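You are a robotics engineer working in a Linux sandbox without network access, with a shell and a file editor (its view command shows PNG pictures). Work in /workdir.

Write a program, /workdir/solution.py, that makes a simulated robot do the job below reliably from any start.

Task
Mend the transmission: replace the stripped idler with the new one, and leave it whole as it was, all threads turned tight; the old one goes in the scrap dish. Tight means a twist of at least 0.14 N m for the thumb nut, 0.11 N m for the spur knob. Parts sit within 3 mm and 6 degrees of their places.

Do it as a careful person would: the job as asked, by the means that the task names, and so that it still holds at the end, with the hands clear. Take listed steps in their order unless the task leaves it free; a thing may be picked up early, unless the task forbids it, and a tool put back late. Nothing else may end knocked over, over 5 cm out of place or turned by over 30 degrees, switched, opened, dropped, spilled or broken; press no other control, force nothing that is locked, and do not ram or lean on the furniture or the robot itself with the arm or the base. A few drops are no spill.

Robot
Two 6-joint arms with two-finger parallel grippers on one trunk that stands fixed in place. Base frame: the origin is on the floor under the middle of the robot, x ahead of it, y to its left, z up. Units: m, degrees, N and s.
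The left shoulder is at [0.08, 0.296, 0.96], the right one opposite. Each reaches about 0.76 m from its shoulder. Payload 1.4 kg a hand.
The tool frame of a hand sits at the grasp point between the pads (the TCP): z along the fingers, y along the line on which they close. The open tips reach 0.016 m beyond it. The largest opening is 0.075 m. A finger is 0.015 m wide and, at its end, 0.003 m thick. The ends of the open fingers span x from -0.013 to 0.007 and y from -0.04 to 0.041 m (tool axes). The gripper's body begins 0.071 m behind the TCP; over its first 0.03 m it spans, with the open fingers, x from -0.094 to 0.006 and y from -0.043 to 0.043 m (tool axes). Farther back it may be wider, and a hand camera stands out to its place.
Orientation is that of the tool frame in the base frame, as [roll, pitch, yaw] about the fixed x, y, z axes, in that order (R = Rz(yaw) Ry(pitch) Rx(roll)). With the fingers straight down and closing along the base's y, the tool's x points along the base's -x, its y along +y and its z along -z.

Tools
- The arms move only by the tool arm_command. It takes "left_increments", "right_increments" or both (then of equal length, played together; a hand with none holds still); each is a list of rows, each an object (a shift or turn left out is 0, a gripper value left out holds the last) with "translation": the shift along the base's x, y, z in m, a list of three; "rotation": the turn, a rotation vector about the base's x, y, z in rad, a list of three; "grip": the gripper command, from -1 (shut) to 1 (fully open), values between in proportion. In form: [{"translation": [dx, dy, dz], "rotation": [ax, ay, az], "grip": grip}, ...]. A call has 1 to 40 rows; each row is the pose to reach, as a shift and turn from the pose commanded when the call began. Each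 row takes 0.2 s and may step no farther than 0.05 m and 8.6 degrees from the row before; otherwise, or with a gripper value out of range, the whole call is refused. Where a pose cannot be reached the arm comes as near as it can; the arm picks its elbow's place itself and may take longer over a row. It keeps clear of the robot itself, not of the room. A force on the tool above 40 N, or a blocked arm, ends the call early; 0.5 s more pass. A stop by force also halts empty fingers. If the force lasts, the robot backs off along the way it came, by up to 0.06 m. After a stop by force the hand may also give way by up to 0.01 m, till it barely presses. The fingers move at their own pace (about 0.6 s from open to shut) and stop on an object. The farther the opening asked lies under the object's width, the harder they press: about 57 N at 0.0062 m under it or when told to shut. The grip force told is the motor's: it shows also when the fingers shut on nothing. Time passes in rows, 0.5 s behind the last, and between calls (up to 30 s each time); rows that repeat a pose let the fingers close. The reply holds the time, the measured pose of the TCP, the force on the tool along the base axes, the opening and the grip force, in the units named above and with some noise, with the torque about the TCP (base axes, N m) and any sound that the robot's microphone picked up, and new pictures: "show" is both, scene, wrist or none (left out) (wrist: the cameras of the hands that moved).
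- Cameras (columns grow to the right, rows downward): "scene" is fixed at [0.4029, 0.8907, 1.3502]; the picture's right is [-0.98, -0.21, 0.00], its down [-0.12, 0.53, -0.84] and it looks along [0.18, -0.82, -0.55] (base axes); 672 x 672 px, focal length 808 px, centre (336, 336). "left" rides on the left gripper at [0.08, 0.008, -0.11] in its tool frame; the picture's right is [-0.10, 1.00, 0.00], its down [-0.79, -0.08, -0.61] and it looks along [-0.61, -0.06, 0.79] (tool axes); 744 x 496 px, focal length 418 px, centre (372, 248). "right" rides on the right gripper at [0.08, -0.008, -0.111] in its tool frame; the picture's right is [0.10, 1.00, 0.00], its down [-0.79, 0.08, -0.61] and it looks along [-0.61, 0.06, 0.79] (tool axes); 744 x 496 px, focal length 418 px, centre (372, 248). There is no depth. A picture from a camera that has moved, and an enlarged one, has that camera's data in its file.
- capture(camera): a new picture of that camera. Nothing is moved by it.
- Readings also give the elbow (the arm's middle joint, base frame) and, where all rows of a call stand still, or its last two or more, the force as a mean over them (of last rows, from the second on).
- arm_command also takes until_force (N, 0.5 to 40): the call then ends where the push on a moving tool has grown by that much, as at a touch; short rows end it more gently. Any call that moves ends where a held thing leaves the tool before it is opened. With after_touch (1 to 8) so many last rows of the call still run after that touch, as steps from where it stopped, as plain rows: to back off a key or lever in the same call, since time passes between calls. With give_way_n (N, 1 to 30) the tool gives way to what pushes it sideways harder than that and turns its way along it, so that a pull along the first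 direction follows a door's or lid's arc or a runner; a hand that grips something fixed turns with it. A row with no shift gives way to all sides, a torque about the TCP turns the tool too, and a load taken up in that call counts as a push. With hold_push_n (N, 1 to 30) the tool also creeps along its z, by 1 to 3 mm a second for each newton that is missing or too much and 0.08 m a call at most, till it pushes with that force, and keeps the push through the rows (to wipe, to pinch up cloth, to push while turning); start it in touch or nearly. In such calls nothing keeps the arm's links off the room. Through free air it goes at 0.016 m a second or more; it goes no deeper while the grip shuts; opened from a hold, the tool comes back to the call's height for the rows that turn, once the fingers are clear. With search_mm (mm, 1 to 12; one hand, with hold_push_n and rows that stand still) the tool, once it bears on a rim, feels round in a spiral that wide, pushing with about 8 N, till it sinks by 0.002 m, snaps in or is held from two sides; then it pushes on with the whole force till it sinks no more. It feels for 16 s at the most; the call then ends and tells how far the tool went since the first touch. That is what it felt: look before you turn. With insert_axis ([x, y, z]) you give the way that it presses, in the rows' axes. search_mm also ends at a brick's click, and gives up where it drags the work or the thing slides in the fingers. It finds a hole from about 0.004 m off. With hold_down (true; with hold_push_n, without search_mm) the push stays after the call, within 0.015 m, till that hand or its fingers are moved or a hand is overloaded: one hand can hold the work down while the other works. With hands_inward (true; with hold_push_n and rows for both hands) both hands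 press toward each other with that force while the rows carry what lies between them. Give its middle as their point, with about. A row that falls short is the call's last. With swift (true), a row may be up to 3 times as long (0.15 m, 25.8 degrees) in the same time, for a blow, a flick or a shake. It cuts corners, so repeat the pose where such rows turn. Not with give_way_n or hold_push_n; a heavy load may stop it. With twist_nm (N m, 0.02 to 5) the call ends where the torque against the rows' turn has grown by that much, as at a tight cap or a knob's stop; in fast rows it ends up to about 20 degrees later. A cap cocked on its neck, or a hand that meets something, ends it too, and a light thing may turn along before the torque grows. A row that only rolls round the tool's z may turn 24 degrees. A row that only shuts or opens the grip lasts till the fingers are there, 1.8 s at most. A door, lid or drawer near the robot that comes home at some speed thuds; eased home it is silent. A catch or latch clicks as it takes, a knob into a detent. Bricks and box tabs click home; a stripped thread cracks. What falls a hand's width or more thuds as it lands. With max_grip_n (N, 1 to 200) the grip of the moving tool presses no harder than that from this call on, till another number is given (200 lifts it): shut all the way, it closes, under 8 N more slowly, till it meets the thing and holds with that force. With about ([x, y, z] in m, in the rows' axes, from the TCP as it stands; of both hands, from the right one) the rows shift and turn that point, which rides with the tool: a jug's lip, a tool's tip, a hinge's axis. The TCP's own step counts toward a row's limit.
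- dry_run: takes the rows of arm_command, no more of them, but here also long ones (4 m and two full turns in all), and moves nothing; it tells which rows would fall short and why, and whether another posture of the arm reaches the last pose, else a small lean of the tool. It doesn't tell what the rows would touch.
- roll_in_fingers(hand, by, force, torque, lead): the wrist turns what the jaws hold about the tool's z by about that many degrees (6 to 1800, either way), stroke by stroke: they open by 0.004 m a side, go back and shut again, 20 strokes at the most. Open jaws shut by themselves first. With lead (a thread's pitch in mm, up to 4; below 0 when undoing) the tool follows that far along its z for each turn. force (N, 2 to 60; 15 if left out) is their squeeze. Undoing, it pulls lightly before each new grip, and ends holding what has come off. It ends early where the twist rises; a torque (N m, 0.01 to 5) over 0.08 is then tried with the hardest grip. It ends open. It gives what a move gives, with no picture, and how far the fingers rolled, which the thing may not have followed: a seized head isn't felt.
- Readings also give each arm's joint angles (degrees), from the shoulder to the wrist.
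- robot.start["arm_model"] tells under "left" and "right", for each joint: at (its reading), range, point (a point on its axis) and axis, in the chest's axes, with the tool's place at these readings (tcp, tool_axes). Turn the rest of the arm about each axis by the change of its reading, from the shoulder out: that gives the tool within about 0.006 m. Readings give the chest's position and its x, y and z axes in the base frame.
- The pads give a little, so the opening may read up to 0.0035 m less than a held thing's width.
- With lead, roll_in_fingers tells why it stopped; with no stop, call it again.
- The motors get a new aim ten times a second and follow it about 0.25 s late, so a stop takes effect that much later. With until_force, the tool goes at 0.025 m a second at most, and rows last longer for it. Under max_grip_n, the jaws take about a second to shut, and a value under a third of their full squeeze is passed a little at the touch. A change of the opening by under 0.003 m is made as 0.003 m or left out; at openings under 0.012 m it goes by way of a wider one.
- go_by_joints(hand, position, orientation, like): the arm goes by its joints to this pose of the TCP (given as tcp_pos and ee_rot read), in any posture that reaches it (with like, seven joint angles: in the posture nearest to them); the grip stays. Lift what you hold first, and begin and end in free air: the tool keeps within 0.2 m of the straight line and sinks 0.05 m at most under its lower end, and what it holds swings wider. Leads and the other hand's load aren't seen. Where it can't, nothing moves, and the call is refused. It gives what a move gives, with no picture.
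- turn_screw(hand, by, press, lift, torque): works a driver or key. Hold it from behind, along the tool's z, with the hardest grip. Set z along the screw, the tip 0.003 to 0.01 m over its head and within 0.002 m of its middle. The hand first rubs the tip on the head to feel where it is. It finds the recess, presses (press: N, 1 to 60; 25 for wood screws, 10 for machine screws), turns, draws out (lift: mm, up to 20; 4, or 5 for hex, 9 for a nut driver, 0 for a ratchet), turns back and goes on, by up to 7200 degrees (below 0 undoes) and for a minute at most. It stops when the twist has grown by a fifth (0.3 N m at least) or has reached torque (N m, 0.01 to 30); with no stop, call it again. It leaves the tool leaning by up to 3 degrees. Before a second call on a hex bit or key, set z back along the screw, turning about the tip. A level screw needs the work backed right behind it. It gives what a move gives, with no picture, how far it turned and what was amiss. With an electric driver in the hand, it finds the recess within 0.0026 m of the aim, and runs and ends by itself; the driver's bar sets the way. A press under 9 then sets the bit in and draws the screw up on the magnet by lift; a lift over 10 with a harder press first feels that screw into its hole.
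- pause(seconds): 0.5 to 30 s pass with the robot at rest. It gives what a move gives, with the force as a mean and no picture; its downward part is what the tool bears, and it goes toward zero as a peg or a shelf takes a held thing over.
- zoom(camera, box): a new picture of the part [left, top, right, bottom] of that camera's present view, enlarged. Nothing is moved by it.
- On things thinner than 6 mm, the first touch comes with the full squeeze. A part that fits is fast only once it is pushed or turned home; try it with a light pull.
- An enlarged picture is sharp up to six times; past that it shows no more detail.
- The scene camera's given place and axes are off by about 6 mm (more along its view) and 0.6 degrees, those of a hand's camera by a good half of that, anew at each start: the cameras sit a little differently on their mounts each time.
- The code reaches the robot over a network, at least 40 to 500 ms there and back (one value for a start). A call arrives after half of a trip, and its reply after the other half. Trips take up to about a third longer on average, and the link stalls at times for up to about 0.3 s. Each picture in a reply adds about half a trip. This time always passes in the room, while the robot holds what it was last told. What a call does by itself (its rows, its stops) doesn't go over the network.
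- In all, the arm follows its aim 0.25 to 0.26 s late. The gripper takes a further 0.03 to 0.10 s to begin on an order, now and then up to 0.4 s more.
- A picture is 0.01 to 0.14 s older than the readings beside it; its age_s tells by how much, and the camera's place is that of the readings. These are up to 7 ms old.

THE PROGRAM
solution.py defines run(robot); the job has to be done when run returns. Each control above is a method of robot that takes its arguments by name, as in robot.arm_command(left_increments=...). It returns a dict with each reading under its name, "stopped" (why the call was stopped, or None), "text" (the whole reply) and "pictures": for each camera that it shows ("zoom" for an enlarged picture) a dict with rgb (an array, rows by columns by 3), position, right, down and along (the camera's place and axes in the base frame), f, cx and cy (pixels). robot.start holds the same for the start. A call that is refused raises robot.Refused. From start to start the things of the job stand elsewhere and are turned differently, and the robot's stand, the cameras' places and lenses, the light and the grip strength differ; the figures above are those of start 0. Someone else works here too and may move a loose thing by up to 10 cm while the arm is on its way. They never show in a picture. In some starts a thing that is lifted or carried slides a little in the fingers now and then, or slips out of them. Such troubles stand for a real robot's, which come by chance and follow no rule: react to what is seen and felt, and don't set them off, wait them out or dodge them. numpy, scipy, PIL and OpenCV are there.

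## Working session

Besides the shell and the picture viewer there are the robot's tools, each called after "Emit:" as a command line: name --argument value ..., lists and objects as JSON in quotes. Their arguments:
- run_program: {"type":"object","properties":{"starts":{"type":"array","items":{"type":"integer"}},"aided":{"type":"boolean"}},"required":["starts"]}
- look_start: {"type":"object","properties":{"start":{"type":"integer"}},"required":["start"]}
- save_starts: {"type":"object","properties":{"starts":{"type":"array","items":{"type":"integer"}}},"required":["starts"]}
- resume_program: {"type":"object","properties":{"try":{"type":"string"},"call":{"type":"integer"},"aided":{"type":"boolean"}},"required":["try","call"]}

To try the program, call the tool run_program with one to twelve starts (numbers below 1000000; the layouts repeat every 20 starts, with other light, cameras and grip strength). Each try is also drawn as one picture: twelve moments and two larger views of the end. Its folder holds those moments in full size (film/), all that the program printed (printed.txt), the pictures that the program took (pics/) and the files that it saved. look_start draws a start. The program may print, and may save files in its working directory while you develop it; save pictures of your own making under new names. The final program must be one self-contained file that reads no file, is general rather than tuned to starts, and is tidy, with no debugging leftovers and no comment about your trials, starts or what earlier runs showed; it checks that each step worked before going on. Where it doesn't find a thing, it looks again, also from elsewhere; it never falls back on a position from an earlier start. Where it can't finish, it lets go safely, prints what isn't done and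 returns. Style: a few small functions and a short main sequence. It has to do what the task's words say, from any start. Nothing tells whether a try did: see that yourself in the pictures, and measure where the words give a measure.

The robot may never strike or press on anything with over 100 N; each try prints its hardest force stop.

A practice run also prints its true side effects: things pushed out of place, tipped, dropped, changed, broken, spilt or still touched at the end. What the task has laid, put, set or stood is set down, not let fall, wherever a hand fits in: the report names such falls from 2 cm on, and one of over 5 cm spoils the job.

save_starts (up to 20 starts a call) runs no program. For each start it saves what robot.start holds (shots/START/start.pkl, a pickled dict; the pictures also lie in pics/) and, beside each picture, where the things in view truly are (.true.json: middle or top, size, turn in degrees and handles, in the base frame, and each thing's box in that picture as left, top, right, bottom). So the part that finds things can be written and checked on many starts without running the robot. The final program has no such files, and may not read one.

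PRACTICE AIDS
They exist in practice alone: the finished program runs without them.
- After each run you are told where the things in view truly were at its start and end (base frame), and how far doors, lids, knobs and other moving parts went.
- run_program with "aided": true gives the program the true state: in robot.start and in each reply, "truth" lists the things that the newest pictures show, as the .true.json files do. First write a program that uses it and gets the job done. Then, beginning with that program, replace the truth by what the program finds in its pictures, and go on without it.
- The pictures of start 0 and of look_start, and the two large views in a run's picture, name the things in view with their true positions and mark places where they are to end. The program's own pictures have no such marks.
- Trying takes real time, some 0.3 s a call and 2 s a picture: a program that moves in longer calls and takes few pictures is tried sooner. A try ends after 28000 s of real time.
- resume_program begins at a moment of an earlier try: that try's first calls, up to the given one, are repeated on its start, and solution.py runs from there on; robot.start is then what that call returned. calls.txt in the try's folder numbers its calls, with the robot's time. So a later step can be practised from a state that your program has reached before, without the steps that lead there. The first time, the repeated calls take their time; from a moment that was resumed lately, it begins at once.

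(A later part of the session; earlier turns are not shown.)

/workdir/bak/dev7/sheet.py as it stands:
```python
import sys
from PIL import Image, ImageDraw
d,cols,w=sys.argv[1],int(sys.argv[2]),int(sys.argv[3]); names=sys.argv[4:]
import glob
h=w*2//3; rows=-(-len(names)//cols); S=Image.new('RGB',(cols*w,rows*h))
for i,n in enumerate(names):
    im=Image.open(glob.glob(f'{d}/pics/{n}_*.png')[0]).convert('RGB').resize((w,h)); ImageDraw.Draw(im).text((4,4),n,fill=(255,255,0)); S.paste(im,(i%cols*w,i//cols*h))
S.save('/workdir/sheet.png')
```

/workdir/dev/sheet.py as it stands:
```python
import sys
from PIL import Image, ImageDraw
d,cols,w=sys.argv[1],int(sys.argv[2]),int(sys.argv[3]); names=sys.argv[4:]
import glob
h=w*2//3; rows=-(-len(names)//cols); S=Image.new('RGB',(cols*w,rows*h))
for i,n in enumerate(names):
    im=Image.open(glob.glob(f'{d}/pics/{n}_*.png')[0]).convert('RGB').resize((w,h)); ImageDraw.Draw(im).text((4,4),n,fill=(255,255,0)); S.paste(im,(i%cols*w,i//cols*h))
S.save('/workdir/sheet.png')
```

Emit:
run_program --starts '[139,140,141,142,143,145]' --aided true

```text
start 139: the program ran to its end; ended at 1478 s after 703 calls; force stops 0; side effects: none; picture: runs/055_start139/film.png
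truly, at the start (base frame, m): idler middle [0.495, 0.158, 0.749], turned -149.0 degrees; transmission cover middle [0.36, 0.152, 0.775], turned -90.0 degrees; spur gear middle [0.36, 0.182, 0.796], turned -90.0 degrees; thumb nut middle [0.36, 0.222, 0.793], turned -90.0 degrees; thumb nut middle [0.36, 0.082, 0.793], turned -90.0 degrees; spur knob middle [0.36, 0.182, 0.81], turned -90.0 degrees; gear scrap top [0.337, -0.056, 0.744], turned 111.0 degrees; scrap dish middle [0.337, -0.056, 0.752], turned 111.0 degrees; leaflet middle [0.642, 0.23, 0.873], turned -94.0 degrees
truly, at the end (base frame, m): transmission cover middle [0.36, 0.152, 0.775], turned -90.0 degrees; spur gear middle [0.36, 0.182, 0.796], turned -88.0 degrees; thumb nut middle [0.36, 0.222, 0.793], turned -56.0 degrees; thumb nut middle [0.36, 0.082, 0.793], turned 179.0 degrees; spur knob middle [0.36, 0.182, 0.81], turned -147.0 degrees; stripped idler middle [0.342, -0.061, 0.753], turned -33.0 degrees; gear scrap top [0.338, -0.056, 0.744], turned 111.0 degrees; leaflet middle [0.642, 0.23, 0.873], turned -94.0 degrees

start 140: the program ran to its end; ended at 1822 s after 967 calls; force stops 0; side effects: none; picture: runs/055_start140/film.png
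truly, at the start (base frame, m): idler middle [0.559, 0.036, 0.749], turned 127.0 degrees; transmission cover middle [0.56, 0.202, 0.775], turned -90.0 degrees; spur gear middle [0.56, 0.232, 0.796], turned -90.0 degrees; thumb nut middle [0.56, 0.272, 0.793], turned -90.0 degrees; thumb nut middle [0.56, 0.132, 0.793], turned -90.0 degrees; spur knob middle [0.56, 0.232, 0.81], turned -90.0 degrees; gear scrap top [0.528, -0.086, 0.744], turned -138.0 degrees; scrap dish middle [0.528, -0.086, 0.752], turned -138.0 degrees
truly, at the end (base frame, m): transmission cover middle [0.56, 0.202, 0.775], turned -90.0 degrees; spur gear middle [0.56, 0.232, 0.796], turned -88.0 degrees; thumb nut middle [0.56, 0.272, 0.793], turned -59.0 degrees; thumb nut middle [0.56, 0.132, 0.793], turned -56.0 degrees; spur knob middle [0.56, 0.232, 0.81], turned -32.0 degrees; stripped idler middle [0.532, -0.085, 0.753], turned -48.0 degrees; gear scrap top [0.528, -0.086, 0.744], turned -138.0 degrees

start 141: the program ran to its end; ended at 1557 s after 766 calls; force stops 0; side effects: none; picture: runs/055_start141/film.png
truly, at the start (base frame, m): idler middle [0.286, 0.04, 0.749], turned -134.0 degrees; transmission cover middle [0.41, 0.102, 0.775], turned -90.0 degrees; spur gear middle [0.41, 0.132, 0.796], turned -90.0 degrees; thumb nut middle [0.41, 0.172, 0.793], turned -90.0 degrees; thumb nut middle [0.41, 0.032, 0.793], turned -90.0 degrees; spur knob middle [0.41, 0.132, 0.81], turned -90.0 degrees; gear scrap top [0.442, -0.207, 0.744], turned -76.0 degrees; scrap dish middle [0.442, -0.207, 0.752], turned -76.0 degrees
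truly, at the end (base frame, m): transmission cover middle [0.411, 0.102, 0.775], turned -90.0 degrees; spur gear middle [0.41, 0.132, 0.796], turned -88.0 degrees; thumb nut middle [0.41, 0.172, 0.793], turned -38.0 degrees; thumb nut middle [0.41, 0.032, 0.793], turned -169.0 degrees; spur knob middle [0.41, 0.132, 0.81], turned -148.0 degrees; stripped idler middle [0.445, -0.206, 0.753], turned -47.0 degrees; gear scrap top [0.442, -0.207, 0.744], turned -76.0 degrees; scrap dish middle [0.442, -0.207, 0.752], turned -76.0 degrees

start 142: the program ran to its end; ended at 1936 s after 883 calls; force stops 0; side effects: none; picture: runs/055_start142/film.png
truly, at the start (base frame, m): idler middle [0.333, -0.038, 0.749], turned -23.0 degrees; transmission cover middle [0.51, 0.102, 0.775], turned -90.0 degrees; spur gear middle [0.51, 0.132, 0.796], turned -90.0 degrees; thumb nut middle [0.51, 0.172, 0.793], turned -90.0 degrees; thumb nut middle [0.51, 0.032, 0.793], turned -90.0 degrees; spur knob middle [0.51, 0.132, 0.81], turned -90.0 degrees; gear scrap top [0.525, -0.21, 0.744], turned -91.0 degrees; scrap dish middle [0.525, -0.21, 0.752], turned -91.0 degrees
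truly, at the end (base frame, m): transmission cover middle [0.509, 0.102, 0.775], turned -90.0 degrees; spur gear middle [0.509, 0.132, 0.796], turned -89.0 degrees; thumb nut middle [0.51, 0.172, 0.793], turned -37.0 degrees; thumb nut middle [0.51, 0.032, 0.793], turned -162.0 degrees; spur knob middle [0.51, 0.132, 0.81], turned -5.0 degrees; stripped idler middle [0.53, -0.212, 0.753], turned -64.0 degrees; gear scrap top [0.525, -0.21, 0.744], turned -91.0 degrees; scrap dish middle [0.525, -0.21, 0.752], turned -91.0 degrees

start 143: the program ran to its end; ended at 1800 s after 794 calls; force stops 0; side effects: none; picture: runs/055_start143/film.png
truly, at the start (base frame, m): idler middle [0.337, 0.302, 0.749], turned -113.0 degrees; transmission cover middle [0.51, 0.202, 0.775], turned -90.0 degrees; spur gear middle [0.51, 0.232, 0.796], turned -90.0 degrees; thumb nut middle [0.51, 0.272, 0.793], turned -90.0 degrees; thumb nut middle [0.51, 0.132, 0.793], turned -90.0 degrees; spur knob middle [0.51, 0.232, 0.81], turned -90.0 degrees; gear scrap top [0.498, -0.032, 0.744], turned 52.0 degrees; scrap dish middle [0.498, -0.032, 0.752], turned 52.0 degrees
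truly, at the end (base frame, m): transmission cover middle [0.511, 0.202, 0.775], turned -90.0 degrees; spur gear middle [0.51, 0.232, 0.796], turned -89.0 degrees; thumb nut middle [0.51, 0.272, 0.793], turned -59.0 degrees; thumb nut middle [0.51, 0.132, 0.793], turned -40.0 degrees; spur knob middle [0.51, 0.232, 0.81], turned -24.0 degrees; stripped idler middle [0.5, -0.035, 0.753], turned -37.0 degrees; gear scrap top [0.498, -0.032, 0.744], turned 52.0 degrees

start 145: the program ran to its end; ended at 1512 s after 820 calls; force stops 0; side effects: none; picture: runs/055_start145/film.png
truly, at the start (base frame, m): idler middle [0.53, 0.12, 0.749], turned -153.0 degrees; transmission cover middle [0.46, 0.252, 0.775], turned -90.0 degrees; spur gear middle [0.46, 0.282, 0.796], turned -90.0 degrees; thumb nut middle [0.46, 0.322, 0.793], turned -90.0 degrees; thumb nut middle [0.46, 0.182, 0.793], turned -90.0 degrees; spur knob middle [0.46, 0.282, 0.81], turned -90.0 degrees; gear scrap top [0.54, -0.082, 0.744], turned -63.0 degrees; scrap dish middle [0.54, -0.082, 0.752], turned -63.0 degrees; leaflet middle [0.718, 0.314, 0.873], turned -81.0 degrees
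truly, at the end (base frame, m): top gear middle [0.46, 0.282, 0.78], turned -90.0 degrees; output gear middle [0.46, 0.223, 0.771], turned -90.0 degrees; idler middle [0.46, 0.259, 0.771], turned 142.0 degrees; transmission cover middle [0.401, 0.484, 0.75], turned 15.0 degrees; spur gear middle [0.356, 0.243, 0.747], turned -45.0 degrees; thumb nut middle [0.371, 0.346, 0.747], turned -1.0 degrees; thumb nut middle [0.31, 0.288, 0.747], turned -180.0 degrees; spur knob middle [0.356, 0.302, 0.747], turned 0.0 degrees; stripped idler middle [0.544, -0.084, 0.753], turned -41.0 degrees; gear scrap top [0.54, -0.082, 0.744], turned -62.0 degrees
[385] MISHAP the stripped idler does not show in the scrap dish 
[507] MISHAP the left arm stopped in row 1 (left hand): the held thing left the tool; the commanded 
[571] MISHAP the cover does not go home 
[619] MISHAP the cover does not go home 
[665] MISHAP the cover does not go home 
[711] MISHAP the cover does not go home 
[757] MISHAP the cover does not go home 
[803] MISHAP the cover does not go home 
FAILED at step 11
```

```bash
cd /workdir; awk '/== step 10/{f=1} f' runs/055_start145/log.txt | cut -c1-210 | head -120
```

```text
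[458] == step 10
[458] pick new idler left 20 -15.0
[461] #69 n32 f1360 share 0.91 d [ 3.3 -0.5  1.3] [-0.1 -0.3 -0.3]
[461] seen new idler [ 3.4 -0.5  1.3 -0.1 -0.3 -4.6] err [3.2 1.1 1.8] yaw -153.0 tilt 0
[468] grip new idler | l t987 pads [  74.6 -132.4   20.6] lag [-0.1 -1.   2.8] 0.4 F [-2.5  0.6  0.1] Tz -0.02 w 13.5 sq 50.1
[469] == holding new idler
[472] #70 n32 f1512 share 0.86 d [ 0.1 -0.6  0.9] [-0.5  0.1  0.6]
[472] in hand new idler [ 0.1 -0.7  0.9 -0.5  0.1  0.6] err [1.4 1.7 1. ] yaw 142.0 tilt 0
[476] #71 n15 f418 share 0.99 d [ 0.  -0.2  0.2] [ 0.1 -0.2  0.1]
[482] == over new idler
[483]   feel 0 0 [ 0.8  8.1 39.2] [ 0.8  8.1 39.2] 17.0 | l t1005 pads [ 0.9  7.  57.5] lag [-1.   0.5  1.7] -0.2 F [-1.1 -0.3  0.8] Tz -0.04 w 13.5 sq 49.3
[484]   feel 1 0 [ 0.1  7.3 35.6] [ 0.1  7.3 35.6] 13.4 | l t1007 pads [ 0.3  6.1 54. ] lag [-1.2  0.2  1.4] 0.0 F [1.6 0.8 0.5] Tz -0.07 w 13.5 sq 49.7
[485]   feel 2 0 [ 0.3  7.  31.9] [ 0.3  7.  31.9] 9.7 | l t1008 pads [ 0.5  5.8 50.3] lag [-0.9  0.1  1.3] 0.2 F [ 0.4  0.3 -0.7] Tz 0.00 w 13.5 sq 49.7
[486]   feel 3 0 [-0.3  8.8 26.4] [-0.3  8.8 26.4] 4.2 | l t1010 pads [-0.2  7.7 44.7] lag [-1.4  1.9 -0.6] 0.3 F [-5.6 -0.8  0.3] Tz -0.01 w 13.5 sq 50.3
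[487]   feel 4 0 [ 0.2  8.  23.6] [ 0.2  8.  23.6] 1.4 | l t1012 pads [ 0.3  6.8 41.9] lag [-1.1  2.1  2.2] 0.3 F [ 6.7  1.  -0.7] Tz -0.05 w 13.5 sq 50.3
[488]   feel 5 0 [-0.2  6.4 22.6] [-0.2  6.4 22.6] 0.4 | l t1013 pads [-0.1  5.2 41. ] lag [-1.3  1.1  4. ] 0.1 F [-4.9  1.1  2.6] Tz -0.09 w 13.5 sq 49.8
[490] #72 n15 f418 share 0.99 d [-0.5 -0.1 -0.3] [-0.  -0.1  0.1]
[490]   feel 6 1 [-0.6  7.2 22.3] [-0.1  7.3 22.6] 0.4 | l t1015 pads [ 0.1  6.1 41. ] lag [-1.2  1.6  1. ] -0.2 F [2.2 1.  5.7] Tz -0.04 w 13.5 sq 50.0
[494] #73 n19 f418 share 0.93 d [ 0.1 -0.7  1.1] [-0.  -0.1 -0.1]
   truth idler [ 0.  7. 31.] 142.0 0; stripped idler [  84. -336.   13.] -41.0 0;
[495] #74 n32 f1730 share 0.92 d [0.3 0.4 0.6] [-0.2  0.2  0.5]
[495] height new idler 0.3 [0.3 0.3 0.6]
[495] == step 11
[495] pick cover left 20 15.0
[497] #75 n3 f418 share 0.99 d [-2.   6.7  0.1] [0.2 0.5 0.4]
[497] seen cover [-2.1  6.8  0.1  0.2  0.5  0.4] err [-1.2  3.6  0.6] yaw 15.0 tilt 0
[505] grip cover | l t1036 pads [-32.6 238.6  13. ] lag [0.3 0.4 1.9] 0.1 F [-0.1  0.   1.6] Tz -0.04 w 54.5 sq 49.8
[506] == holding cover
[507] STOPPED stopped in row 1 (left hand): the held thing left the tool; the commanded pose is now the measured one
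Trouble: the left arm stopped in row 1 (left hand): the held thing left the tool; the commanded pose is now the measured one
[507] MISHAP the left arm stopped in row 1 (left hand): the held thing left the tool; the commanded pose is now the measured one | l t1038 pads [-35.1 236.8  40.3] lag [0. 0. 0.] -0.0 F [ 2.2  0.9 -0.8] Tz 0.04
   truth top gear [ 0. 30. 40.] -90.0 0; output gear [  0. -29.  31.] -90.0 0; idler [ 0.  7. 31.] 142.0 0; transmission cover [-40. 244.  10.] 17.0 0; spur gear [-104.   -9.    7.] -45.0 0; thumb nut [-89.  94
[512] == recovered
[514] #76 n19 f418 share 0.95 d [-0.6  5.9 -1.9] [0.2 0.2 0. ]
[515] #77 n3 f418 share 0.49 d [-16.7 -25.4   1.2] [ -6.  -12.2  -2.3]
[516] #78 n3 f418 share 0.43 d [-1.5  4.7 -4.4] [-11.1   8.2   5.4]
[517] #79 n3 f418 share 0.34 d [-29.9 -26.6  -8.6] [ 8.5 -3.8 -0.4]
[518] #80 n3 f418 share 0.27 d [-9.  22.6 -3.4] [1.6 0.6 1.8]
[518] fits [-34.3 244.7  10.7] 1 109; [-34.3 244.7  10.7] 1 109; [-34.3 244.7  10.8] 1 109; [-34.4 244.7  10.9] 1 109; [-35.9 244.3  19.7] 8 74;
[518] found cover [-39.2 243.2   0.5] 107.1 0.6 err [ 1.  -0.8  1. ] yaw 17.0 tilt 0
[519] hollow 96.3
[519] pick cover left 20 17.1
[521] #81 n3 f418 share 0.98 d [-0.3 -2.2  2.4] [ 0.1  0.3 -0.2]
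[521] seen cover [-0.4 -2.1  2.4  0.1  0.3 -0.2] err [ 0.5 -2.9  2.9] yaw 17.0 tilt 0
[526] grip cover | l t1097 pads [-39.  241.3  15.4] lag [1.1 0.8 2. ] -0.1 F [0.9 0.5 1.3] Tz -0.05 w 54.5 sq 50.1
[527] == holding cover
[530] #82 n3 f418 share 0.91 d [0.  0.6 0.2] [ 0.3 -0.8  0. ]
[530] in hand cover [ 0.2  0.6  0.2  0.3 -0.8  0. ] err [-1.4 -4.6  1.4] yaw -90.0 tilt 1
[535] == over cover
[536]   feel 0 0 [ 1.8  0.3 56.7] [ 1.8  0.3 56.7] 31.7 | l t1110 pads [ 1.6 -0.8 69.5] lag [0.1 1.2 1.9] -0.0 F [5.2 0.3 1.2] Tz -0.12 w 54.5 sq 50.1
[537]   feel 1 0 [ 2.4  0.  56.3] [ 2.4  0.  56.3] 31.3 | l t1112 pads [ 2.3 -1.1 69.1] lag [1.8 1.1 4.5] -0.2 F [-1.9  0.1  3.1] Tz -0.04 w 54.5 sq 49.9
[538]   feel 2 1 [-0.2 -0.6 55.9] [-0.2 -0.6 55.9] 30.9 | l t1114 pads [-0.2 -1.7 68.7] lag [0.7 0.5 0.6] -0.4 F [0.6 0.8 5.9] Tz -0.04 w 54.5 sq 50.2
[539]   feel 3 2 [ 1.1  0.2 56. ] [ 1.1  0.2 56. ] 31.0 | l t1115 pads [ 1.1 -1.  68.8] lag [2.1 0.7 1.1] -0.6 F [5.1 1.1 4.1] Tz -0.05 w 54.5 sq 49.9
[540]   feel 4 3 [-1.6 -0.2 55.5] [-1.6 -0.2 55.5] 30.5 | l t1116 pads [-1.6 -1.3 68.3] lag [0.4 0.2 0.5] -0.3 F [ 0.2 -0.2  5.5] Tz -0.06 w 54.5 sq 49.9
[541]   feel 5 4 [-0.4 -1.1 55.6] [-0.4 -1.1 55.6] 30.6 | l t1118 pads [-0.4 -2.2 68.4] lag [ 0.6 -0.3  1.1] -0.4 F [3.9 1.2 5.3] Tz -0.09 w 54.5 sq 50.1
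[542]   feel 6 5 [-0.1 -1.2 55.4] [-0.1 -1.2 55.4] 30.4 | l t1119 pads [-0.1 -2.4 68.2] lag [ 0.6 -0.6  0.8] -0.0 F [-0.7  0.4  4.7] Tz -0.02 w 54.5 sq 50.0
[543]   feel 7 6 [-0.1  0.7 55.6] [-0.1  0.7 55.6] 30.6 | l t1121 pads [-0.2 -0.4 68.4] lag [0.2 0.2 1.2] -0.4 F [-3.6 -1.5  5.4] Tz -0.02 w 54.5 sq 50.6
[544]   feel 8 7 [ 1.1 -0.8 55.7] [ 1.1 -0.8 55.7] 30.7 | l t1122 pads [ 1.  -2.  68.5] lag [ 0.9 -1.4  1.1] -0.6 F [-3.9  0.4  3.3] Tz -0.09 w 54.5 sq 50.3
[545]   feel 9 8 [-1.1 -0.6 55.7] [-1.1 -0.6 55.7] 30.7 | l t1124 pads [-1.2 -1.7 68.5] lag [ 0.1 -1.5  1.1] -0.5 F [-1.5  1.9  6.3] Tz -0.08 w 54.5 sq 50.3
[546]   feel 10 9 [-1.6  0.9 55.6] [-1.6  0.9 55.6] 30.6 | l t1125 pads [-1.6 -0.2 68.4] lag [-0.3 -0.2  0.8] -0.6 F [-1.8  0.7  5.5] Tz -0.05 w 54.5 sq 49.9
[547]   feel 11 10 [-0.2  0.2 55.7] [-0.2  0.2 55.7] 30.7 | l t1127 pads [-0.2 -1.  68.5] lag [-0.6 -0.   1.2] -0.2 F [-3.2 -0.7  2.9] Tz -0.02 w 54.5 sq 50.5
[548]   feel 12 11 [ 0.6 -0.7 55.5] [ 0.6 -0.7 55.5] 30.5 | l t1128 pads [ 0.6 -1.8 68.3] lag [-0.5 -0.4  0.8] -0.6 F [1.2 0.4 5. ] Tz -0.05 w 54.5 sq 50.5
[549]   feel 13 12 [-0.6  0.3 55.8] [-0.6  0.3 55.8] 30.8 | l t1130 pads [-0.6 -0.9 68.6] lag [-1.  -0.6  1.2] -0.5 F [ 1.5 -0.6  4.2] Tz -0.07 w 54.5 sq 50.4
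[550]   feel 14 13 [-0.6  0.3 55.7] [-0.6  0.3 55.7] 30.7 | l t1131 pads [-0.7 -0.9 68.6] lag [-1.2 -1.2  1. ] -0.5 F [0.4 0.  4.3] Tz -0.02 w 54.5 sq 49.5
[551]   feel 15 14 [-1.4  0.  55.6] [-1.4  0.  55.6] 30.6 | l t1133 pads [-1.4 -1.2 68.4] lag [-1.9 -0.5  0.8] -0.6 F [-0.4 -0.1  4.3] Tz -0.02 w 54.5 sq 49.9
[552]   feel 16 15 [-1.3 -0.2 55.6] [-1.3 -0.2 55.6] 30.6 | l t1134 pads [-1.3 -1.3 68.4] lag [-2.2  0.1  1. ] -0.3 F [-1.8  0.1  4.7] Tz -0.06 w 54.5 sq 49.9
[553]   feel 17 16 [-0.6 -0.8 55.8] [-0.6 -0.8 55.8] 30.8 | l t1136 pads [-0.6 -2.  68.6] lag [-3.  -1.   1.3] -0.5 F [5.1 1.2 6.5] Tz -0.17 w 54.5 sq 50.0
[554]   feel 18 17 [ 0.7  0.4 55.6] [ 0.7  0.4 55.6] 30.6 | l t1137 pads [ 0.7 -0.7 68.5] lag [-3.  -0.5  0.8] -0.5 F [-0.6 -0.4  5.3] Tz -0.03 w 54.5 sq 49.8
[555]   feel 19 18 [ 2.8  0.4 55.8] [ 2.8  0.4 55.8] 30.8 | l t1139 pads [ 2.6 -0.7 68.6] lag [ 0.2 -0.6  1.1] -0.5 F [-2.  -0.2  5.6] Tz -0.04 w 54.5 sq 50.2
[556]   feel 20 19 [ 0.8 -0.5 55.7] [ 0.8 -0.5 55.7] 30.7 | l t1140 pads [ 0.6 -1.6 68.5] lag [ 0.7 -1.6  0.9] -0.5 F [-5.   0.3  4.1] Tz -0.11 w 54.5 sq 50.1
[557]   feel 21 20 [ 1.2 -0.9 55.6] [ 1.2 -0.9 55.6] 30.6 | l t1142 pads [ 1.1 -2.1 68.4] lag [ 1.2 -1.5  0.9] -0.5 F [0.4 0.8 7. ] Tz -0.10 w 54.5 sq 50.1
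[558]   feel 22 21 [-0.3 -0.7 55.7] [-0.3 -0.7 55.7] 30.7 | l t1143 pads [-0.3 -1.9 68.5] lag [-0.  -0.9  1.1] -0.5 F [ 0.3 -0.1  5.9] Tz -0.02 w 54.5 sq 50.2
[559]   feel 23 22 [-0.1  0.5 55.6] [-0.1  0.5 55.6] 30.6 | l t1145 pads [-0.1 -0.7 68.4] lag [-0.3 -1.1  0.9] -0.3 F [0.5 0.3 7.2] Tz -0.01 w 54.5 sq 50.2
[560]   feel 24 23 [-0.6  0.6 55.6] [-0.6  0.6 55.6] 30.6 | l t1146 pads [-0.7 -0.6 68.4] lag [-1.2 -1.8  1. ] -0.7 F [-0.9  0.2  4.9] Tz -0.01 w 54.5 sq 50.0
[561]   feel 25 24 [-1.2  0.6 55.5] [-1.2  0.6 55.5] 30.5 | l t1148 pads [-1.2 -0.5 68.3] lag [-1.2 -0.8  1. ] -0.3 F [ 1.4 -0.8  6. ] Tz -0.11 w 54.5 sq 49.6
[562]   feel 26 25 [-1.3 -0.5 56. ] [-1.3 -0.5 56. ] 31.0 | l t1149 pads [-1.3 -1.6 68.8] lag [-1.  -1.   1.5] -0.3 F [1.6 1.2 4.9] Tz 0.00 w 54.5 sq 50.3
[563]   feel 27 26 [-0.9 -0.5 55.8] [-0.9 -0.5 55.8] 30.8 | l t1151 pads [-0.9 -1.6 68.7] lag [-2.5 -1.   0.8] -0.5 F [-1.   0.   3.8] Tz -0.03 w 54.5 sq 50.0
[564]   feel 28 27 [ 2.4 -0.2 55.8] [ 2.4 -0.2 55.8] 30.8 | l t1152 pads [ 2.3 -1.3 68.6] lag [-1.  -0.7  1. ] -0.8 F [-0.7  0.9  4.6] Tz -0.04 w 54.5 sq 50.0
[565]   feel 29 28 [ 0.1  0.5 55.7] [ 0.1  0.5 55.7] 30.7 | l t1154 pads [ 0.1 -0.7 68.5] lag [-1.1 -1.2  0.9] -0.7 F [0.3 0.1 4.4] Tz -0.02 w 54.5 sq 49.6
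[566]   feel 30 29 [-1.7  0.6 55.6] [-1.7  0.6 55.6] 30.6 | l t1155 pads [-1.8 -0.6 68.5] lag [-2.1 -1.8  0.9] -0.4 F [-1.3  0.2  3.6] Tz -0.03 w 54.5 sq 50.3
[567]   feel 31 30 [ 0.  -0.6 55.8] [ 0.  -0.6 55.8] 30.8 | l t1157 pads [-0.  -1.7 68.6] lag [-1.2 -1.3  1.2] -0.4 F [ 2.6 -0.1  3.8] Tz -0.06 w 54.5 sq 50.5
[568]   feel 32 31 [-0.9 -1.  55.9] [-0.9 -1.  55.9] 30.9 | l t1158 pads [-0.9 -2.2 68.8] lag [-1.9 -0.9  1.1] -0.5 F [3.2 0.5 5.1] Tz -0.15 w 54.5 sq 50.2
[569]   feel 33 32 [ 0.4 -0.  55.4] [ 0.4 -0.  55.4] 30.4 | l t1160 pads [ 0.3 -1.2 68.2] lag [-2.2 -1.4  0.5] -0.7 F [-0.9  1.   5.1] Tz -0.09 w 54.5 sq 49.9
[570]   feel 34 33 [ 0.  -0.6 55.4] [ 0.  -0.6 55.4] 30.4 | l t1161 pads [ 0.  -1.7 68.2] lag [-3.3 -2.8  0.9] -0.8 F [-5.3  1.3  5.2] Tz -0.19 w 54.5 sq 50.3
[571]   feel 35 34 [ 0.9  0.6 55.5] [ 0.9  0.6 55.5] 30.5 | l t1162 pads [ 0.9 -0.6 68.3] lag [-1.1 -2.   1.1] -0.7 F [-1.2 -0.3  5.5] Tz -0.04 w 54.5 sq 49.6
Trouble: the cover does not go home
[571] MISHAP the cover does not go home | l t1162 pads [ 0.9 -0.6 68.3] lag [-1.1 -2.   1.1] -0.7 F [-1.2 -0.3  5.5] Tz -0.04 w 54.5 sq 49.6
   truth output gear [  0. -29.  31.] -90.0 0; idler [ 0.  7. 31.] 142.0 0; transmission cover [ 3.  3. 66.] -90.0 0; spur gear [-104.   -9.    7.] -45.0 0; thumb nut [-89.  94.   7.] -1.0 0; thumb nut [-150.  
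[575] == recovered
[575] == holding cover
[578] #83 n3 f418 share 0.91 d [0. 0. 0.] [-0.1  0.  -0. ]
[578] in hand cover [ 0.   0.   0.  -0.1  0.  -0. ] err [-0.6 -4.6  2.2] yaw -90.0 tilt 0
[583] == over cover
[584]   feel 0 0 [-0.5 -1.2 56.5] [-0.5 -1.2 56.5] 31.5 | l t1177 pads [-0.5 -2.4 69.2] lag [-0.3 -0.7  1.9] -0.2 F [-3.9  0.1  0.8] Tz -0.04 w 54.5 sq 49.5
[585]   feel 1 0 [ 0.9 -0.2 56.4] [ 0.9 -0.2 56.4] 31.4 | l t1179 pads [ 0.8 -1.4 69.2] lag [ 0.8 -0.3  4.9] -0.3 F [0.2 0.  2.3] Tz -0.03 w 54.5 sq 49.7
[586]   feel 2 1 [ 0.5 -0.3 55.9] [ 0.5 -0.3 55.9] 30.9 | l t1180 pads [ 0.4 -1.5 68.7] lag [ 0.9 -0.6  0.6] -0.7 F [3.1 0.4 5.3] Tz -0.06 w 54.5 sq 49.5
[587]   feel 3 2 [ 1.4  0.1 55.8] [ 1.4  0.1 55.8] 30.8 | l t1182 pads [ 1.3 -1.1 68.6] lag [ 2.2 -0.5  0.9] -0.4 F [ 2.1 -0.2  4.3] Tz -0.04 w 54.5 sq 49.2
[588]   feel 4 3 [ 2.2 -1.1 56. ] [ 2.2 -1.1 56. ] 31.0 | l t1183 pads [ 2.1 -2.3 68.8] lag [ 4.  -1.9  1.2] -0.7 F [5.2 1.4 5.8] Tz -0.14 w 54.5 sq 49.8
[589]   feel 5 4 [-0.7  1.  55.5] [-0.7  1.  55.5] 30.5 | l t1185 pads [-0.7 -0.2 68.2] lag [ 2.5 -0.   0.5] -0.4 F [2.4 0.1 6.3] Tz -0.02 w 54.5 sq 50.4
[590]   feel 6 5 [-2.  -0.4 55.7] [-2.  -0.4 55.7] 30.7 | l t1186 pads [-2.  -1.6 68.5] lag [ 0.9 -0.4  1.3] -0.5 F [1.4 0.2 6.7] Tz -0.07 w 54.5 sq 50.1
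[591]   feel 7 6 [-1.5 -0.5 55.7] [-1.5 -0.5 55.7] 30.7 | l t1188 pads [-1.5 -1.7 68.5] lag [-0.1 -1.2  1. ] -0.5 F [1.2 0.4 5.6] Tz -0.08 w 54.5 sq 50.0
[592]   feel 8 7 [-1.2  0.5 55.6] [-1.2  0.5 55.6] 30.6 | l t1189 pads [-1.3 -0.7 68.4] lag [-1.1 -0.9  0.8] -0.5 F [-0.3  0.3  3.6] Tz 0.01 w 54.5 sq 49.8
[593]   feel 9 8 [-1.5  0.2 55.5] [-1.5  0.2 55.5] 30.4 | l t1191 pads [-1.6 -1.  68.2] lag [-1.5 -0.8  0.9] -0.6 F [-0.5 -0.2  5.9] Tz -0.06 w 54.5 sq 49.9
[594]   feel 10 9 [ 0.5 -0.8 55.5] [ 0.5 -0.8 55.5] 30.5 | l t1192 pads [ 0.4 -2.  68.2] lag [ 0.3 -1.5  1. ] -0.8 F [-2.1  0.3  5.7] Tz -0.13 w 54.5 sq 49.9
[595]   feel 11 10 [-0.1 -0.1 55.5] [-0.1 -0.1 55.5] 30.5 | l t1194 pads [-0.2 -1.3 68.2] lag [-0.6 -0.9  1. ] -0.6 F [-1.2  0.7  5.7] Tz -0.03 w 54.5 sq 49.7
[596]   feel 12 11 [-0.2 -0.  55.4] [-0.2 -0.  55.4] 30.4 | l t1195 pads [-0.2 -1.2 68.1] lag [-1.3 -0.5  0.9] -0.3 F [-0.6  0.4  5.2] Tz -0.06 w 54.5 sq 49.4
[597]   feel 13 12 [-0.3  1.1 55.6] [-0.3  1.1 55.6] 30.6 | l t1197 pads [-0.3 -0.1 68.4] lag [-1.2 -0.2  1.2] -0.6 F [-5.5 -0.4  3.9] Tz 0.01 w 54.5 sq 50.0
[598]   feel 14 13 [ 0.8  0.2 55.8] [ 0.8  0.2 55.8] 30.8 | l t1198 pads [ 0.7 -1.  68.6] lag [-0.2 -1.2  1.2] -0.6 F [1.9 0.1 6.2] Tz -0.02 w 54.5 sq 50.1
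[599]   feel 15 14 [-0.7 -0.6 55.5] [-0.7 -0.6 55.5] 30.5 | l t1200 pads [-0.7 -1.8 68.3] lag [-0.8 -1.1  0.7] -0.3 F [-1.7  0.2  5.2] Tz -0.08 w 54.5 sq 49.9
[600]   feel 16 15 [ 0.3 -0.9 55.6] [ 0.3 -0.9 55.6] 30.6 | l t1201 pads [ 0.2 -2.1 68.4] lag [ 0.1 -1.   1.1] -0.5 F [-2.6 -0.2  4.6] Tz -0.17 w 54.5 sq 49.3
[601]   feel 17 16 [ 0.4 -0.3 55.6] [ 0.4 -0.3 55.6] 30.6 | l t1203 pads [ 0.3 -1.5 68.4] lag [-0.5 -1.3  1. ] -0.3 F [-1.9  0.2  4.2] Tz -0.02 w 54.5 sq 49.6
[602]   feel 18 17 [ 0.7  0.  55.6] [ 0.7  0.  55.6] 30.6 | l t1204 pads [ 0.6 -1.2 68.3] lag [-0.9 -1.4  0.9] -0.6 F [ 0.6 -0.9  5.3] Tz -0.06 w 54.5 sq 49.9
[603]   feel 19 18 [-0.2  1.4 55.7] [-0.2  1.4 55.7] 30.7 | l t1206 pads [-0.3  0.2 68.4] lag [-0.4 -0.4  1.1] -0.4 F [5.  0.7 7.5] Tz -0.08 w 54.5 sq 50.0
[604]   feel 20 19 [-0.6  0.2 55.7] [-0.6  0.2 55.7] 30.7 | l t1207 pads [-0.7 -1.  68.5] lag [-0.  -1.2  1.1] -0.7 F [ 0.9 -0.2  6.2] Tz -0.05 w 54.5 sq 50.0
[605]   feel 21 20 [-0.3 -0.6 55.4] [-0.3 -0.6 55.4] 30.4 | l t1208 pads [-0.3 -1.9 68.2] lag [-0.5 -1.   0.7] -0.5 F [-2.2 -0.6  4.9] Tz -0.18 w 54.5 sq 50.0
[606]   feel 22 21 [ 1.2 -1.2 55.4] [ 1.2 -1.2 55.4] 30.4 | l t1210 pads [ 1.  -2.4 68.1] lag [ 0.2 -1.   0.9] -0.6 F [-1.2  0.6  7.2] Tz -0.20 w 54.5 sq 50.1
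[607]   feel 23 22 [-0.5  0.8 55.7] [-0.5  0.8 55.7] 30.6 | l t1211 pads [-0.5 -0.4 68.4] lag [-0.9 -0.7  1.3] -0.5 F [-2.3 -0.1  5.2] Tz -0.02 w 54.5 sq 50.4
[608]   feel 24 23 [-0.1  0.9 55.7] [-0.1  0.9 55.7] 30.7 | l t1213 pads [-0.2 -0.3 68.5] lag [-1.1 -1.2  1.1] -0.6 F [0.1 0.2 5.6] Tz -0.02 w 54.5 sq 49.9
[609]   feel 25 24 [-0.6  0.4 55.5] [-0.6  0.4 55.5] 30.5 | l t1214 pads [-0.6 -0.8 68.2] lag [-0.7 -0.6  0.8] -0.4 F [-3.7 -0.1  4.6] Tz -0.06 w 54.5 sq 49.6
[610]   feel 26 25 [ 1.2 -0.5 55.9] [ 1.2 -0.5 55.9] 30.9 | l t1216 pads [ 1.  -1.7 68.6] lag [ 1.6 -0.7  1.4] -0.4 F [1.7 0.6 4.8] Tz -0.05 w 54.5 sq 50.2
```

```bash
cd /workdir; python3 dev/sheet.py runs/054_start141 3 520 446 451 456 458 469 470 472 515 518; for d in runs/053_* runs/055_*; do echo $d; awk '/fit|== step 1[13]/{} /pick cover/{f=1} f' $d/log.txt | grep -E "in hand cover|== over cover|n(9|1[0-9]) f418" | tail -n +1 | awk '/in hand cover/{l=$0} /over cover/{print "   " substr(l,1,140)}' | head -2; done
```

```text
runs/053_start60
   [606] in hand cover [ 0.4  0.2 -0.2  0.4 -1.1 -0.2] err [-2.2 -0.7 -3.1] yaw -90.0 tilt 1
runs/053_start61
   [546] in hand cover [-0.  -0.4  0.5  0.6 -0.6 -0. ] err [-0.8 -2.5 -0.9] yaw -89.0 tilt 1
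runs/053_start63
   [565] in hand cover [-0.1  0.7  0.1  0.1  0.1  0. ] err [ 0.5 -2.4 -1.3] yaw -89.0 tilt 0
runs/053_start64
   [583] in hand cover [-0.1 -0.2  0.3  0.  -0.  -0.1] err [ 0.6  0.2 -0.5] yaw -90.0 tilt 0
runs/053_start67
   [499] in hand cover [ 0.1  0.1  0.9  0.5 -0.6  0.1] err [ 0.6 -0.6 -0.8] yaw -90.0 tilt 1
runs/053_start72
   [546] in hand cover [ 0.3  0.4  0.9 -0.4 -1.1  0.2] err [ 1.2 -1.2 -0.7] yaw -89.0 tilt 1
runs/053_start73
   [645] in hand cover [ 0.1  0.2  0.1  0.5 -0.4  0. ] err [-1.2 -2.4 -0.5] yaw -89.0 tilt 1
runs/053_start74
   [546] in hand cover [ 0.2 -0.1  0.5  0.8 -0.8  0.1] err [ 0.7 -3.  -0.1] yaw -89.0 tilt 1
runs/055_start139
   [360] in hand cover [ 0.3  0.6  0.1  0.6 -0.9  0.3] err [ 0.1 -0.8 -0.9] yaw -90.0 tilt 1
runs/055_start140
   [507] in hand cover [ 0.3  0.1  0.1  0.2 -0.8  0. ] err [ 1.1 -3.3  1.7] yaw -90.0 tilt 1
runs/055_start141
   [395] in hand cover [ 0.2  0.2  0.4  0.4 -0.7  0.2] err [-0.1 -1.4 -0.5] yaw -89.0 tilt 1
runs/055_start142
   [454] in hand cover [ 0.3  0.3 -0.1  0.4 -0.8 -0. ] err [ 1.  -0.5  0.1] yaw -90.0 tilt 1
runs/055_start143
   [415] in hand cover [ 0.2  0.4 -0.   0.4 -0.9 -0.1] err [ 0.8 -2.3  0.1] yaw -90.0 tilt 1
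runs/055_start145
   [530] in hand cover [ 0.2  0.6  0.2  0.3 -0.8  0. ] err [-1.4 -4.6  1.4] yaw -90.0 tilt 1
   [578] in hand cover [ 0.   0.   0.  -0.1  0.  -0. ] err [-0.6 -4.6  2.2] yaw -90.0 tilt 0
```

View /workdir/sheet.png

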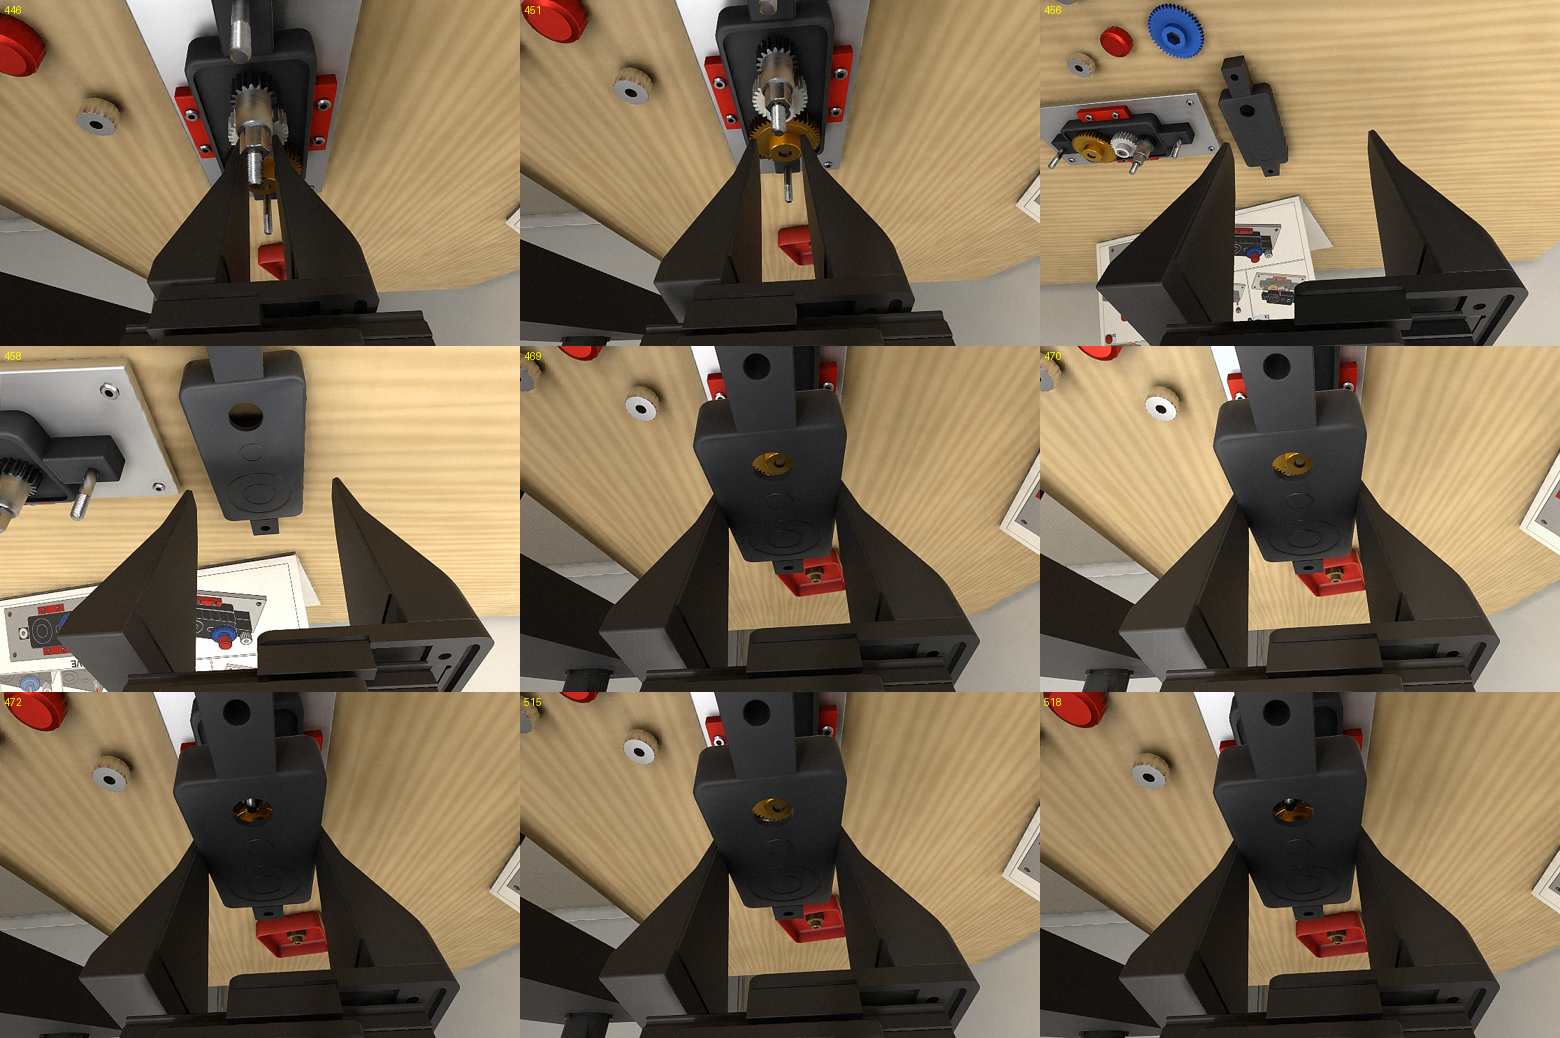

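```bash
cd /workdir; awk '/== step 9/{f=1} /== step 10/{f=0} f' runs/055_start145/log.txt | cut -c1-230; ls runs/055_start145/pics | grep png | awk -F_ '$1>350 && $1<500' | tr '\n' ' '
```

```text
[324] == step 9
[326] #42 n1 f418 share 0.75 d [  9.9 -11.4   0.6] [0.4 1.4 3.4]
[326] found scrap dish [  87.  -341.9    0. ] 26.3 0.0 err [ 7.  -7.9  0.5] yaw -63.0 tilt 0
[326] take hold stripped idler 20 [-87]
[328] #43 n19 f418 share 0.96 d [-1.7 -4.1  1.5] [-0.1 -0.  -0.1]
   truth idler [  70. -132.    9.] -153.0 0; stripped idler [ 0.  7. 31.] -90.0 0;
[329] #44 n32 f1800 share 0.57 d [-0.   0.1  0.3] [-0.1  0.1  0.1]
[329] height stripped idler 0.2 [-0.   0.1  0.3]
[335] grip stripped idler | l t790 pads [-0.3  6.5 41.4] lag [-0.4  0.7  3.2] 0.3 F [-3.  -0.4  0.9] Tz -0.04 w 13.9 sq 50.0
[338] #45 n32 f1515 share 0.64 d [ 0.3 -0.1  0.9] [-0.9  0.2 -0.2]
[338] in hand stripped idler [ 0.2 -0.4  0.9 -0.9  0.2 -0.2] err [4.4 1.5 2.4] yaw -34.0 tilt 1
[339] park stripped idler [ -90. -250.    0.] -30.0 45.0
[347] down stripped idler [ -89.  -253.3    3.6] [14.5 10.4  6.8  2.8  2.7  1.9  1.9] | l t808 pads [ -89.  -253.3   21.9] lag [ 0.9 -3.   4.4] -0.0 F [ 0.3  1.3 -1.5] Tz -0.06 w 13.9 sq 49.8
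[349] pick stripped idler right 20 30.0
[352] #46 n32 f1336 share 0.68 d [-0.7 -7.4 -8.8] [-0.3 -0.1 -0.2]
[352] seen stripped idler [-0.7 -7.5 -8.8 -0.3 -0.1 -0.2] err [ 2.3 -7.7 -8.3] yaw -34.0 tilt 0
[366] grip stripped idler | r t837 pads [ -90.  -261.4   10.3] lag [2.2 3.2 2.9] 0.0 F [-0.7 -0.3  0.7] Tz 0.00 w 13.9 sq 50.2
[367] == holding stripped idler
[369] #47 n32 f1504 share 0.62 d [-1.6 -0.3  0.5] [-0.7 -0.9  0.3]
[369] in hand stripped idler [-1.4 -0.5  0.5 -0.7 -0.9 -1.9] err [  2.5 -14.8 -11.7] yaw -51.0 tilt 1
[370] #48 n1 f418 share 0.99 d [ -3.8  -7.7 -13. ] [-0.8  0.7  1.3]
[370] dish 1.0 [ -4.   -7.9 -13. ]
[382] down stripped idler [  87.5 -348.9   -7. ] [ 16.7  13.6   8.2   4.7   0.2  -2.8  -7.7 -11.6 -12.  -12.6 -12.9] | r t857 pads [  88.2 -348.8   11.6] lag [3.9 0.8 5. ] -0.1 F [ 7.3  3.5 -0.1] Tz -0.03 w 13.9 sq 50.2
[385] #49 n32 f1287 share 0.33 d [-4.1 -1.8 -5.8] [-0.3  0.2 -0.3]
Trouble: the stripped idler does not show in the scrap dish
[385] MISHAP the stripped idler does not show in the scrap dish | r t860 pads [  80.3 -351.4   30.1] lag [-3.8 -1.7 -6.5] -0.1 F [ 4.6  2.9 -2.2] Tz -0.03 w 21.8 sq 0.1
   truth top gear [ 0. 30. 40.] -90.0 0; output gear [  0. -29.  31.] -90.0 0; idler [  70. -132.    9.] -153.0 0; transmission cover [-32. 234.  10.] 15.0 0; spur gear [-104.   -9.    7.] -45.0 0; thumb nut [-89.  94.   7.] -1.0 
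[390] == recovered
[392] #50 n1 f418 share 0.42 d [ 6.7  1.2 -5.7] [ 2.6  1.2 -1.1]
[394] #51 n1 f418 share 0.67 d [ 1.6  1.2 -6.9] [ 2.1  0.9 -1.5]
[394] found scrap dish [  73.2 -351.4    0. ] 30.9 0.0 err [ -6.8 -17.4   0.5] yaw -63.0 tilt 0
[394] turn over stripped idler right 0 20 20
[396] #52 n4 f418 share 0.66 d [ -0.7  -2.4 -11. ] [-0.8 -2.7 -0.3]
[396] close up [  89.6 -351.    -4.3] 4.2 35.3 err [  3.3 -16.1 -12.8] yaw -50.0 tilt 0
[405] body grip | r t888 pads [  88.5 -352.1    9.7] lag [-0.1  0.6  1.2] -0.0 F [-5.5 -2.4  0.7] Tz 0.00 w 25.4 sq 49.9
[408] #53 n32 f1515 share 0.60 d [-1.9 -2.3  2.5] [-0.6  0.3 -0.4]
[408] in hand stripped idler [-1.9 -2.4  2.5 -0.6  0.3 -4.7] err [ 4.5 -8.5 -9.3] yaw -25.0 tilt 0
[409] #54 n15 f418 share 0.72 d [ 0.4 -7.3 -9.4] [-0.3 -0.2  0.4]
[409] park stripped idler [ -90. -250.    0.] 30.0 45.0
[418] down stripped idler [ -88.  -247.5   -1.6] [13.8 10.7  7.3  1.9 -1.  -1.5 -2.2 -2.4] | r t907 pads [ -86.7 -247.    16.1] lag [1.8 2.3 3.5] -0.0 F [0.4 0.4 2.2] Tz -0.01 w 25.4 sq 49.9
[422] #55 n15 f418 share 0.68 d [-3.8  3.2  2.8] [0.3 0.1 0.2]
[423] #56 n4 f1001 share 0.58 d [ 6.2 -3.1  1.1] [ 2.2 -9.1 -0.2]
[424] #57 n4 f658 share 0.73 d [ 3.6  3.1 -1.4] [-1.4 -0.4 -1.6]
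[425] #58 n4 f752 share 0.52 d [-0.2  0.6 -2.9] [-8.  13.7  1.6]
[426] #59 n4 f827 share 0.32 d [-3.6  0.7  0.4] [-6.8 10.  -0.3]
[427] #60 n4 f938 share 0.48 d [-1.5 -3.9 -6.5] [-6.7 -3.9 -0. ]
[428] #61 n4 f1024 share 0.60 d [ 5.7 -4.3 -0.6] [ 5.2 -7.2 -1.9]
[429] #62 n4 f1070 share 0.21 d [-0.9  2.6  5.4] [ 6.3 -5.1  0.5]
[430] #63 n4 f1116 share 0.26 d [4.6 0.3 3.7] [7.3 7.3 0.2]
[431] #64 n4 f1173 share 0.22 d [2.1 0.3 3.2] [7.3 6.2 0.7]
[431] fits [ -86.8 -251.2    5.5] 2 30; [-28.8 -42.2  38.7] 132 27; [ -92.6 -255.1   15.8] 171 26; [ -92.5 -254.6   14.3] 89 23; [ -92.1 -254.7   14.6] 125 22;
[431] found stripped idler [ -86.7 -251.4    0.5] -4.8 1.9 err [ 2.1 -3.1  1. ] yaw -25.0 tilt 0
[431] pick stripped idler right 20 30.0
[433] #65 n32 f1336 share 0.69 d [ 2.2  0.1 -2.6] [ 0.1 -0.1 -0.5]
[433] seen stripped idler [ 2.2  0.1 -2.6  0.1 -0.1 -0.5] err [ 4.4 -3.3 -2.1] yaw -25.0 tilt 0
[442] grip stripped idler | r t948 pads [ -83.  -250.9   16.1] lag [0.2 1.5 3. ] -0.2 F [-0.9 -2.2  2.3] Tz 0.00 w 13.9 sq 50.2
[443] == holding stripped idler
[445] #66 n32 f1490 share 0.61 d [1.2 0.4 0.4] [ 0.3 -0.8 -0.7]
[445] in hand stripped idler [ 1.4  0.5  0.4  0.3 -0.8 -0.7] err [ 2.5 -8.6 -3.2] yaw -41.0 tilt 1
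[446] #67 n1 f418 share 0.86 d [10.7  8.3 -5.6] [-0.2  0.3  2.5]
[446] dish 0.9 [10.6  8.3 -5.6]
[455] down stripped idler [  86.7 -342.7    0.9] [13.2 11.4  8.4  3.9 -2.1 -3.2 -4.1 -4.5] | r t965 pads [  86.9 -342.7   19.3] lag [2.7 0.4 3.7] -0.0 F [3.7 1.7 0. ] Tz 0.01 w 13.9 sq 50.2
[458] #68 n32 f1306 share 0.70 d [ 0.4 -0.5 -2.6] [-0.3 -0.6 -0.4]
359_zoom.png 360_left.png 362_zoom.png 363_left.png 376_left.png 378_left.png 379_zoom.png 388_zoom.png 389_left.png 403_zoom.png 420_zoom.png 421_right.png 437_zoom.png 438_right.png 439_scene.png 444_right.png 446_right.png 448_zoom.png 460_zoom.png 461_right.png 475_right.png 476_zoom.png 477_zoom.png 478_zoom.png 479_zoom.png 480_zoom.png 481_zoom.png 482_zoom.png 483_zoom.png 484_zoom.png 486_zoom.png 498_zoom.png 499_right.png 
```

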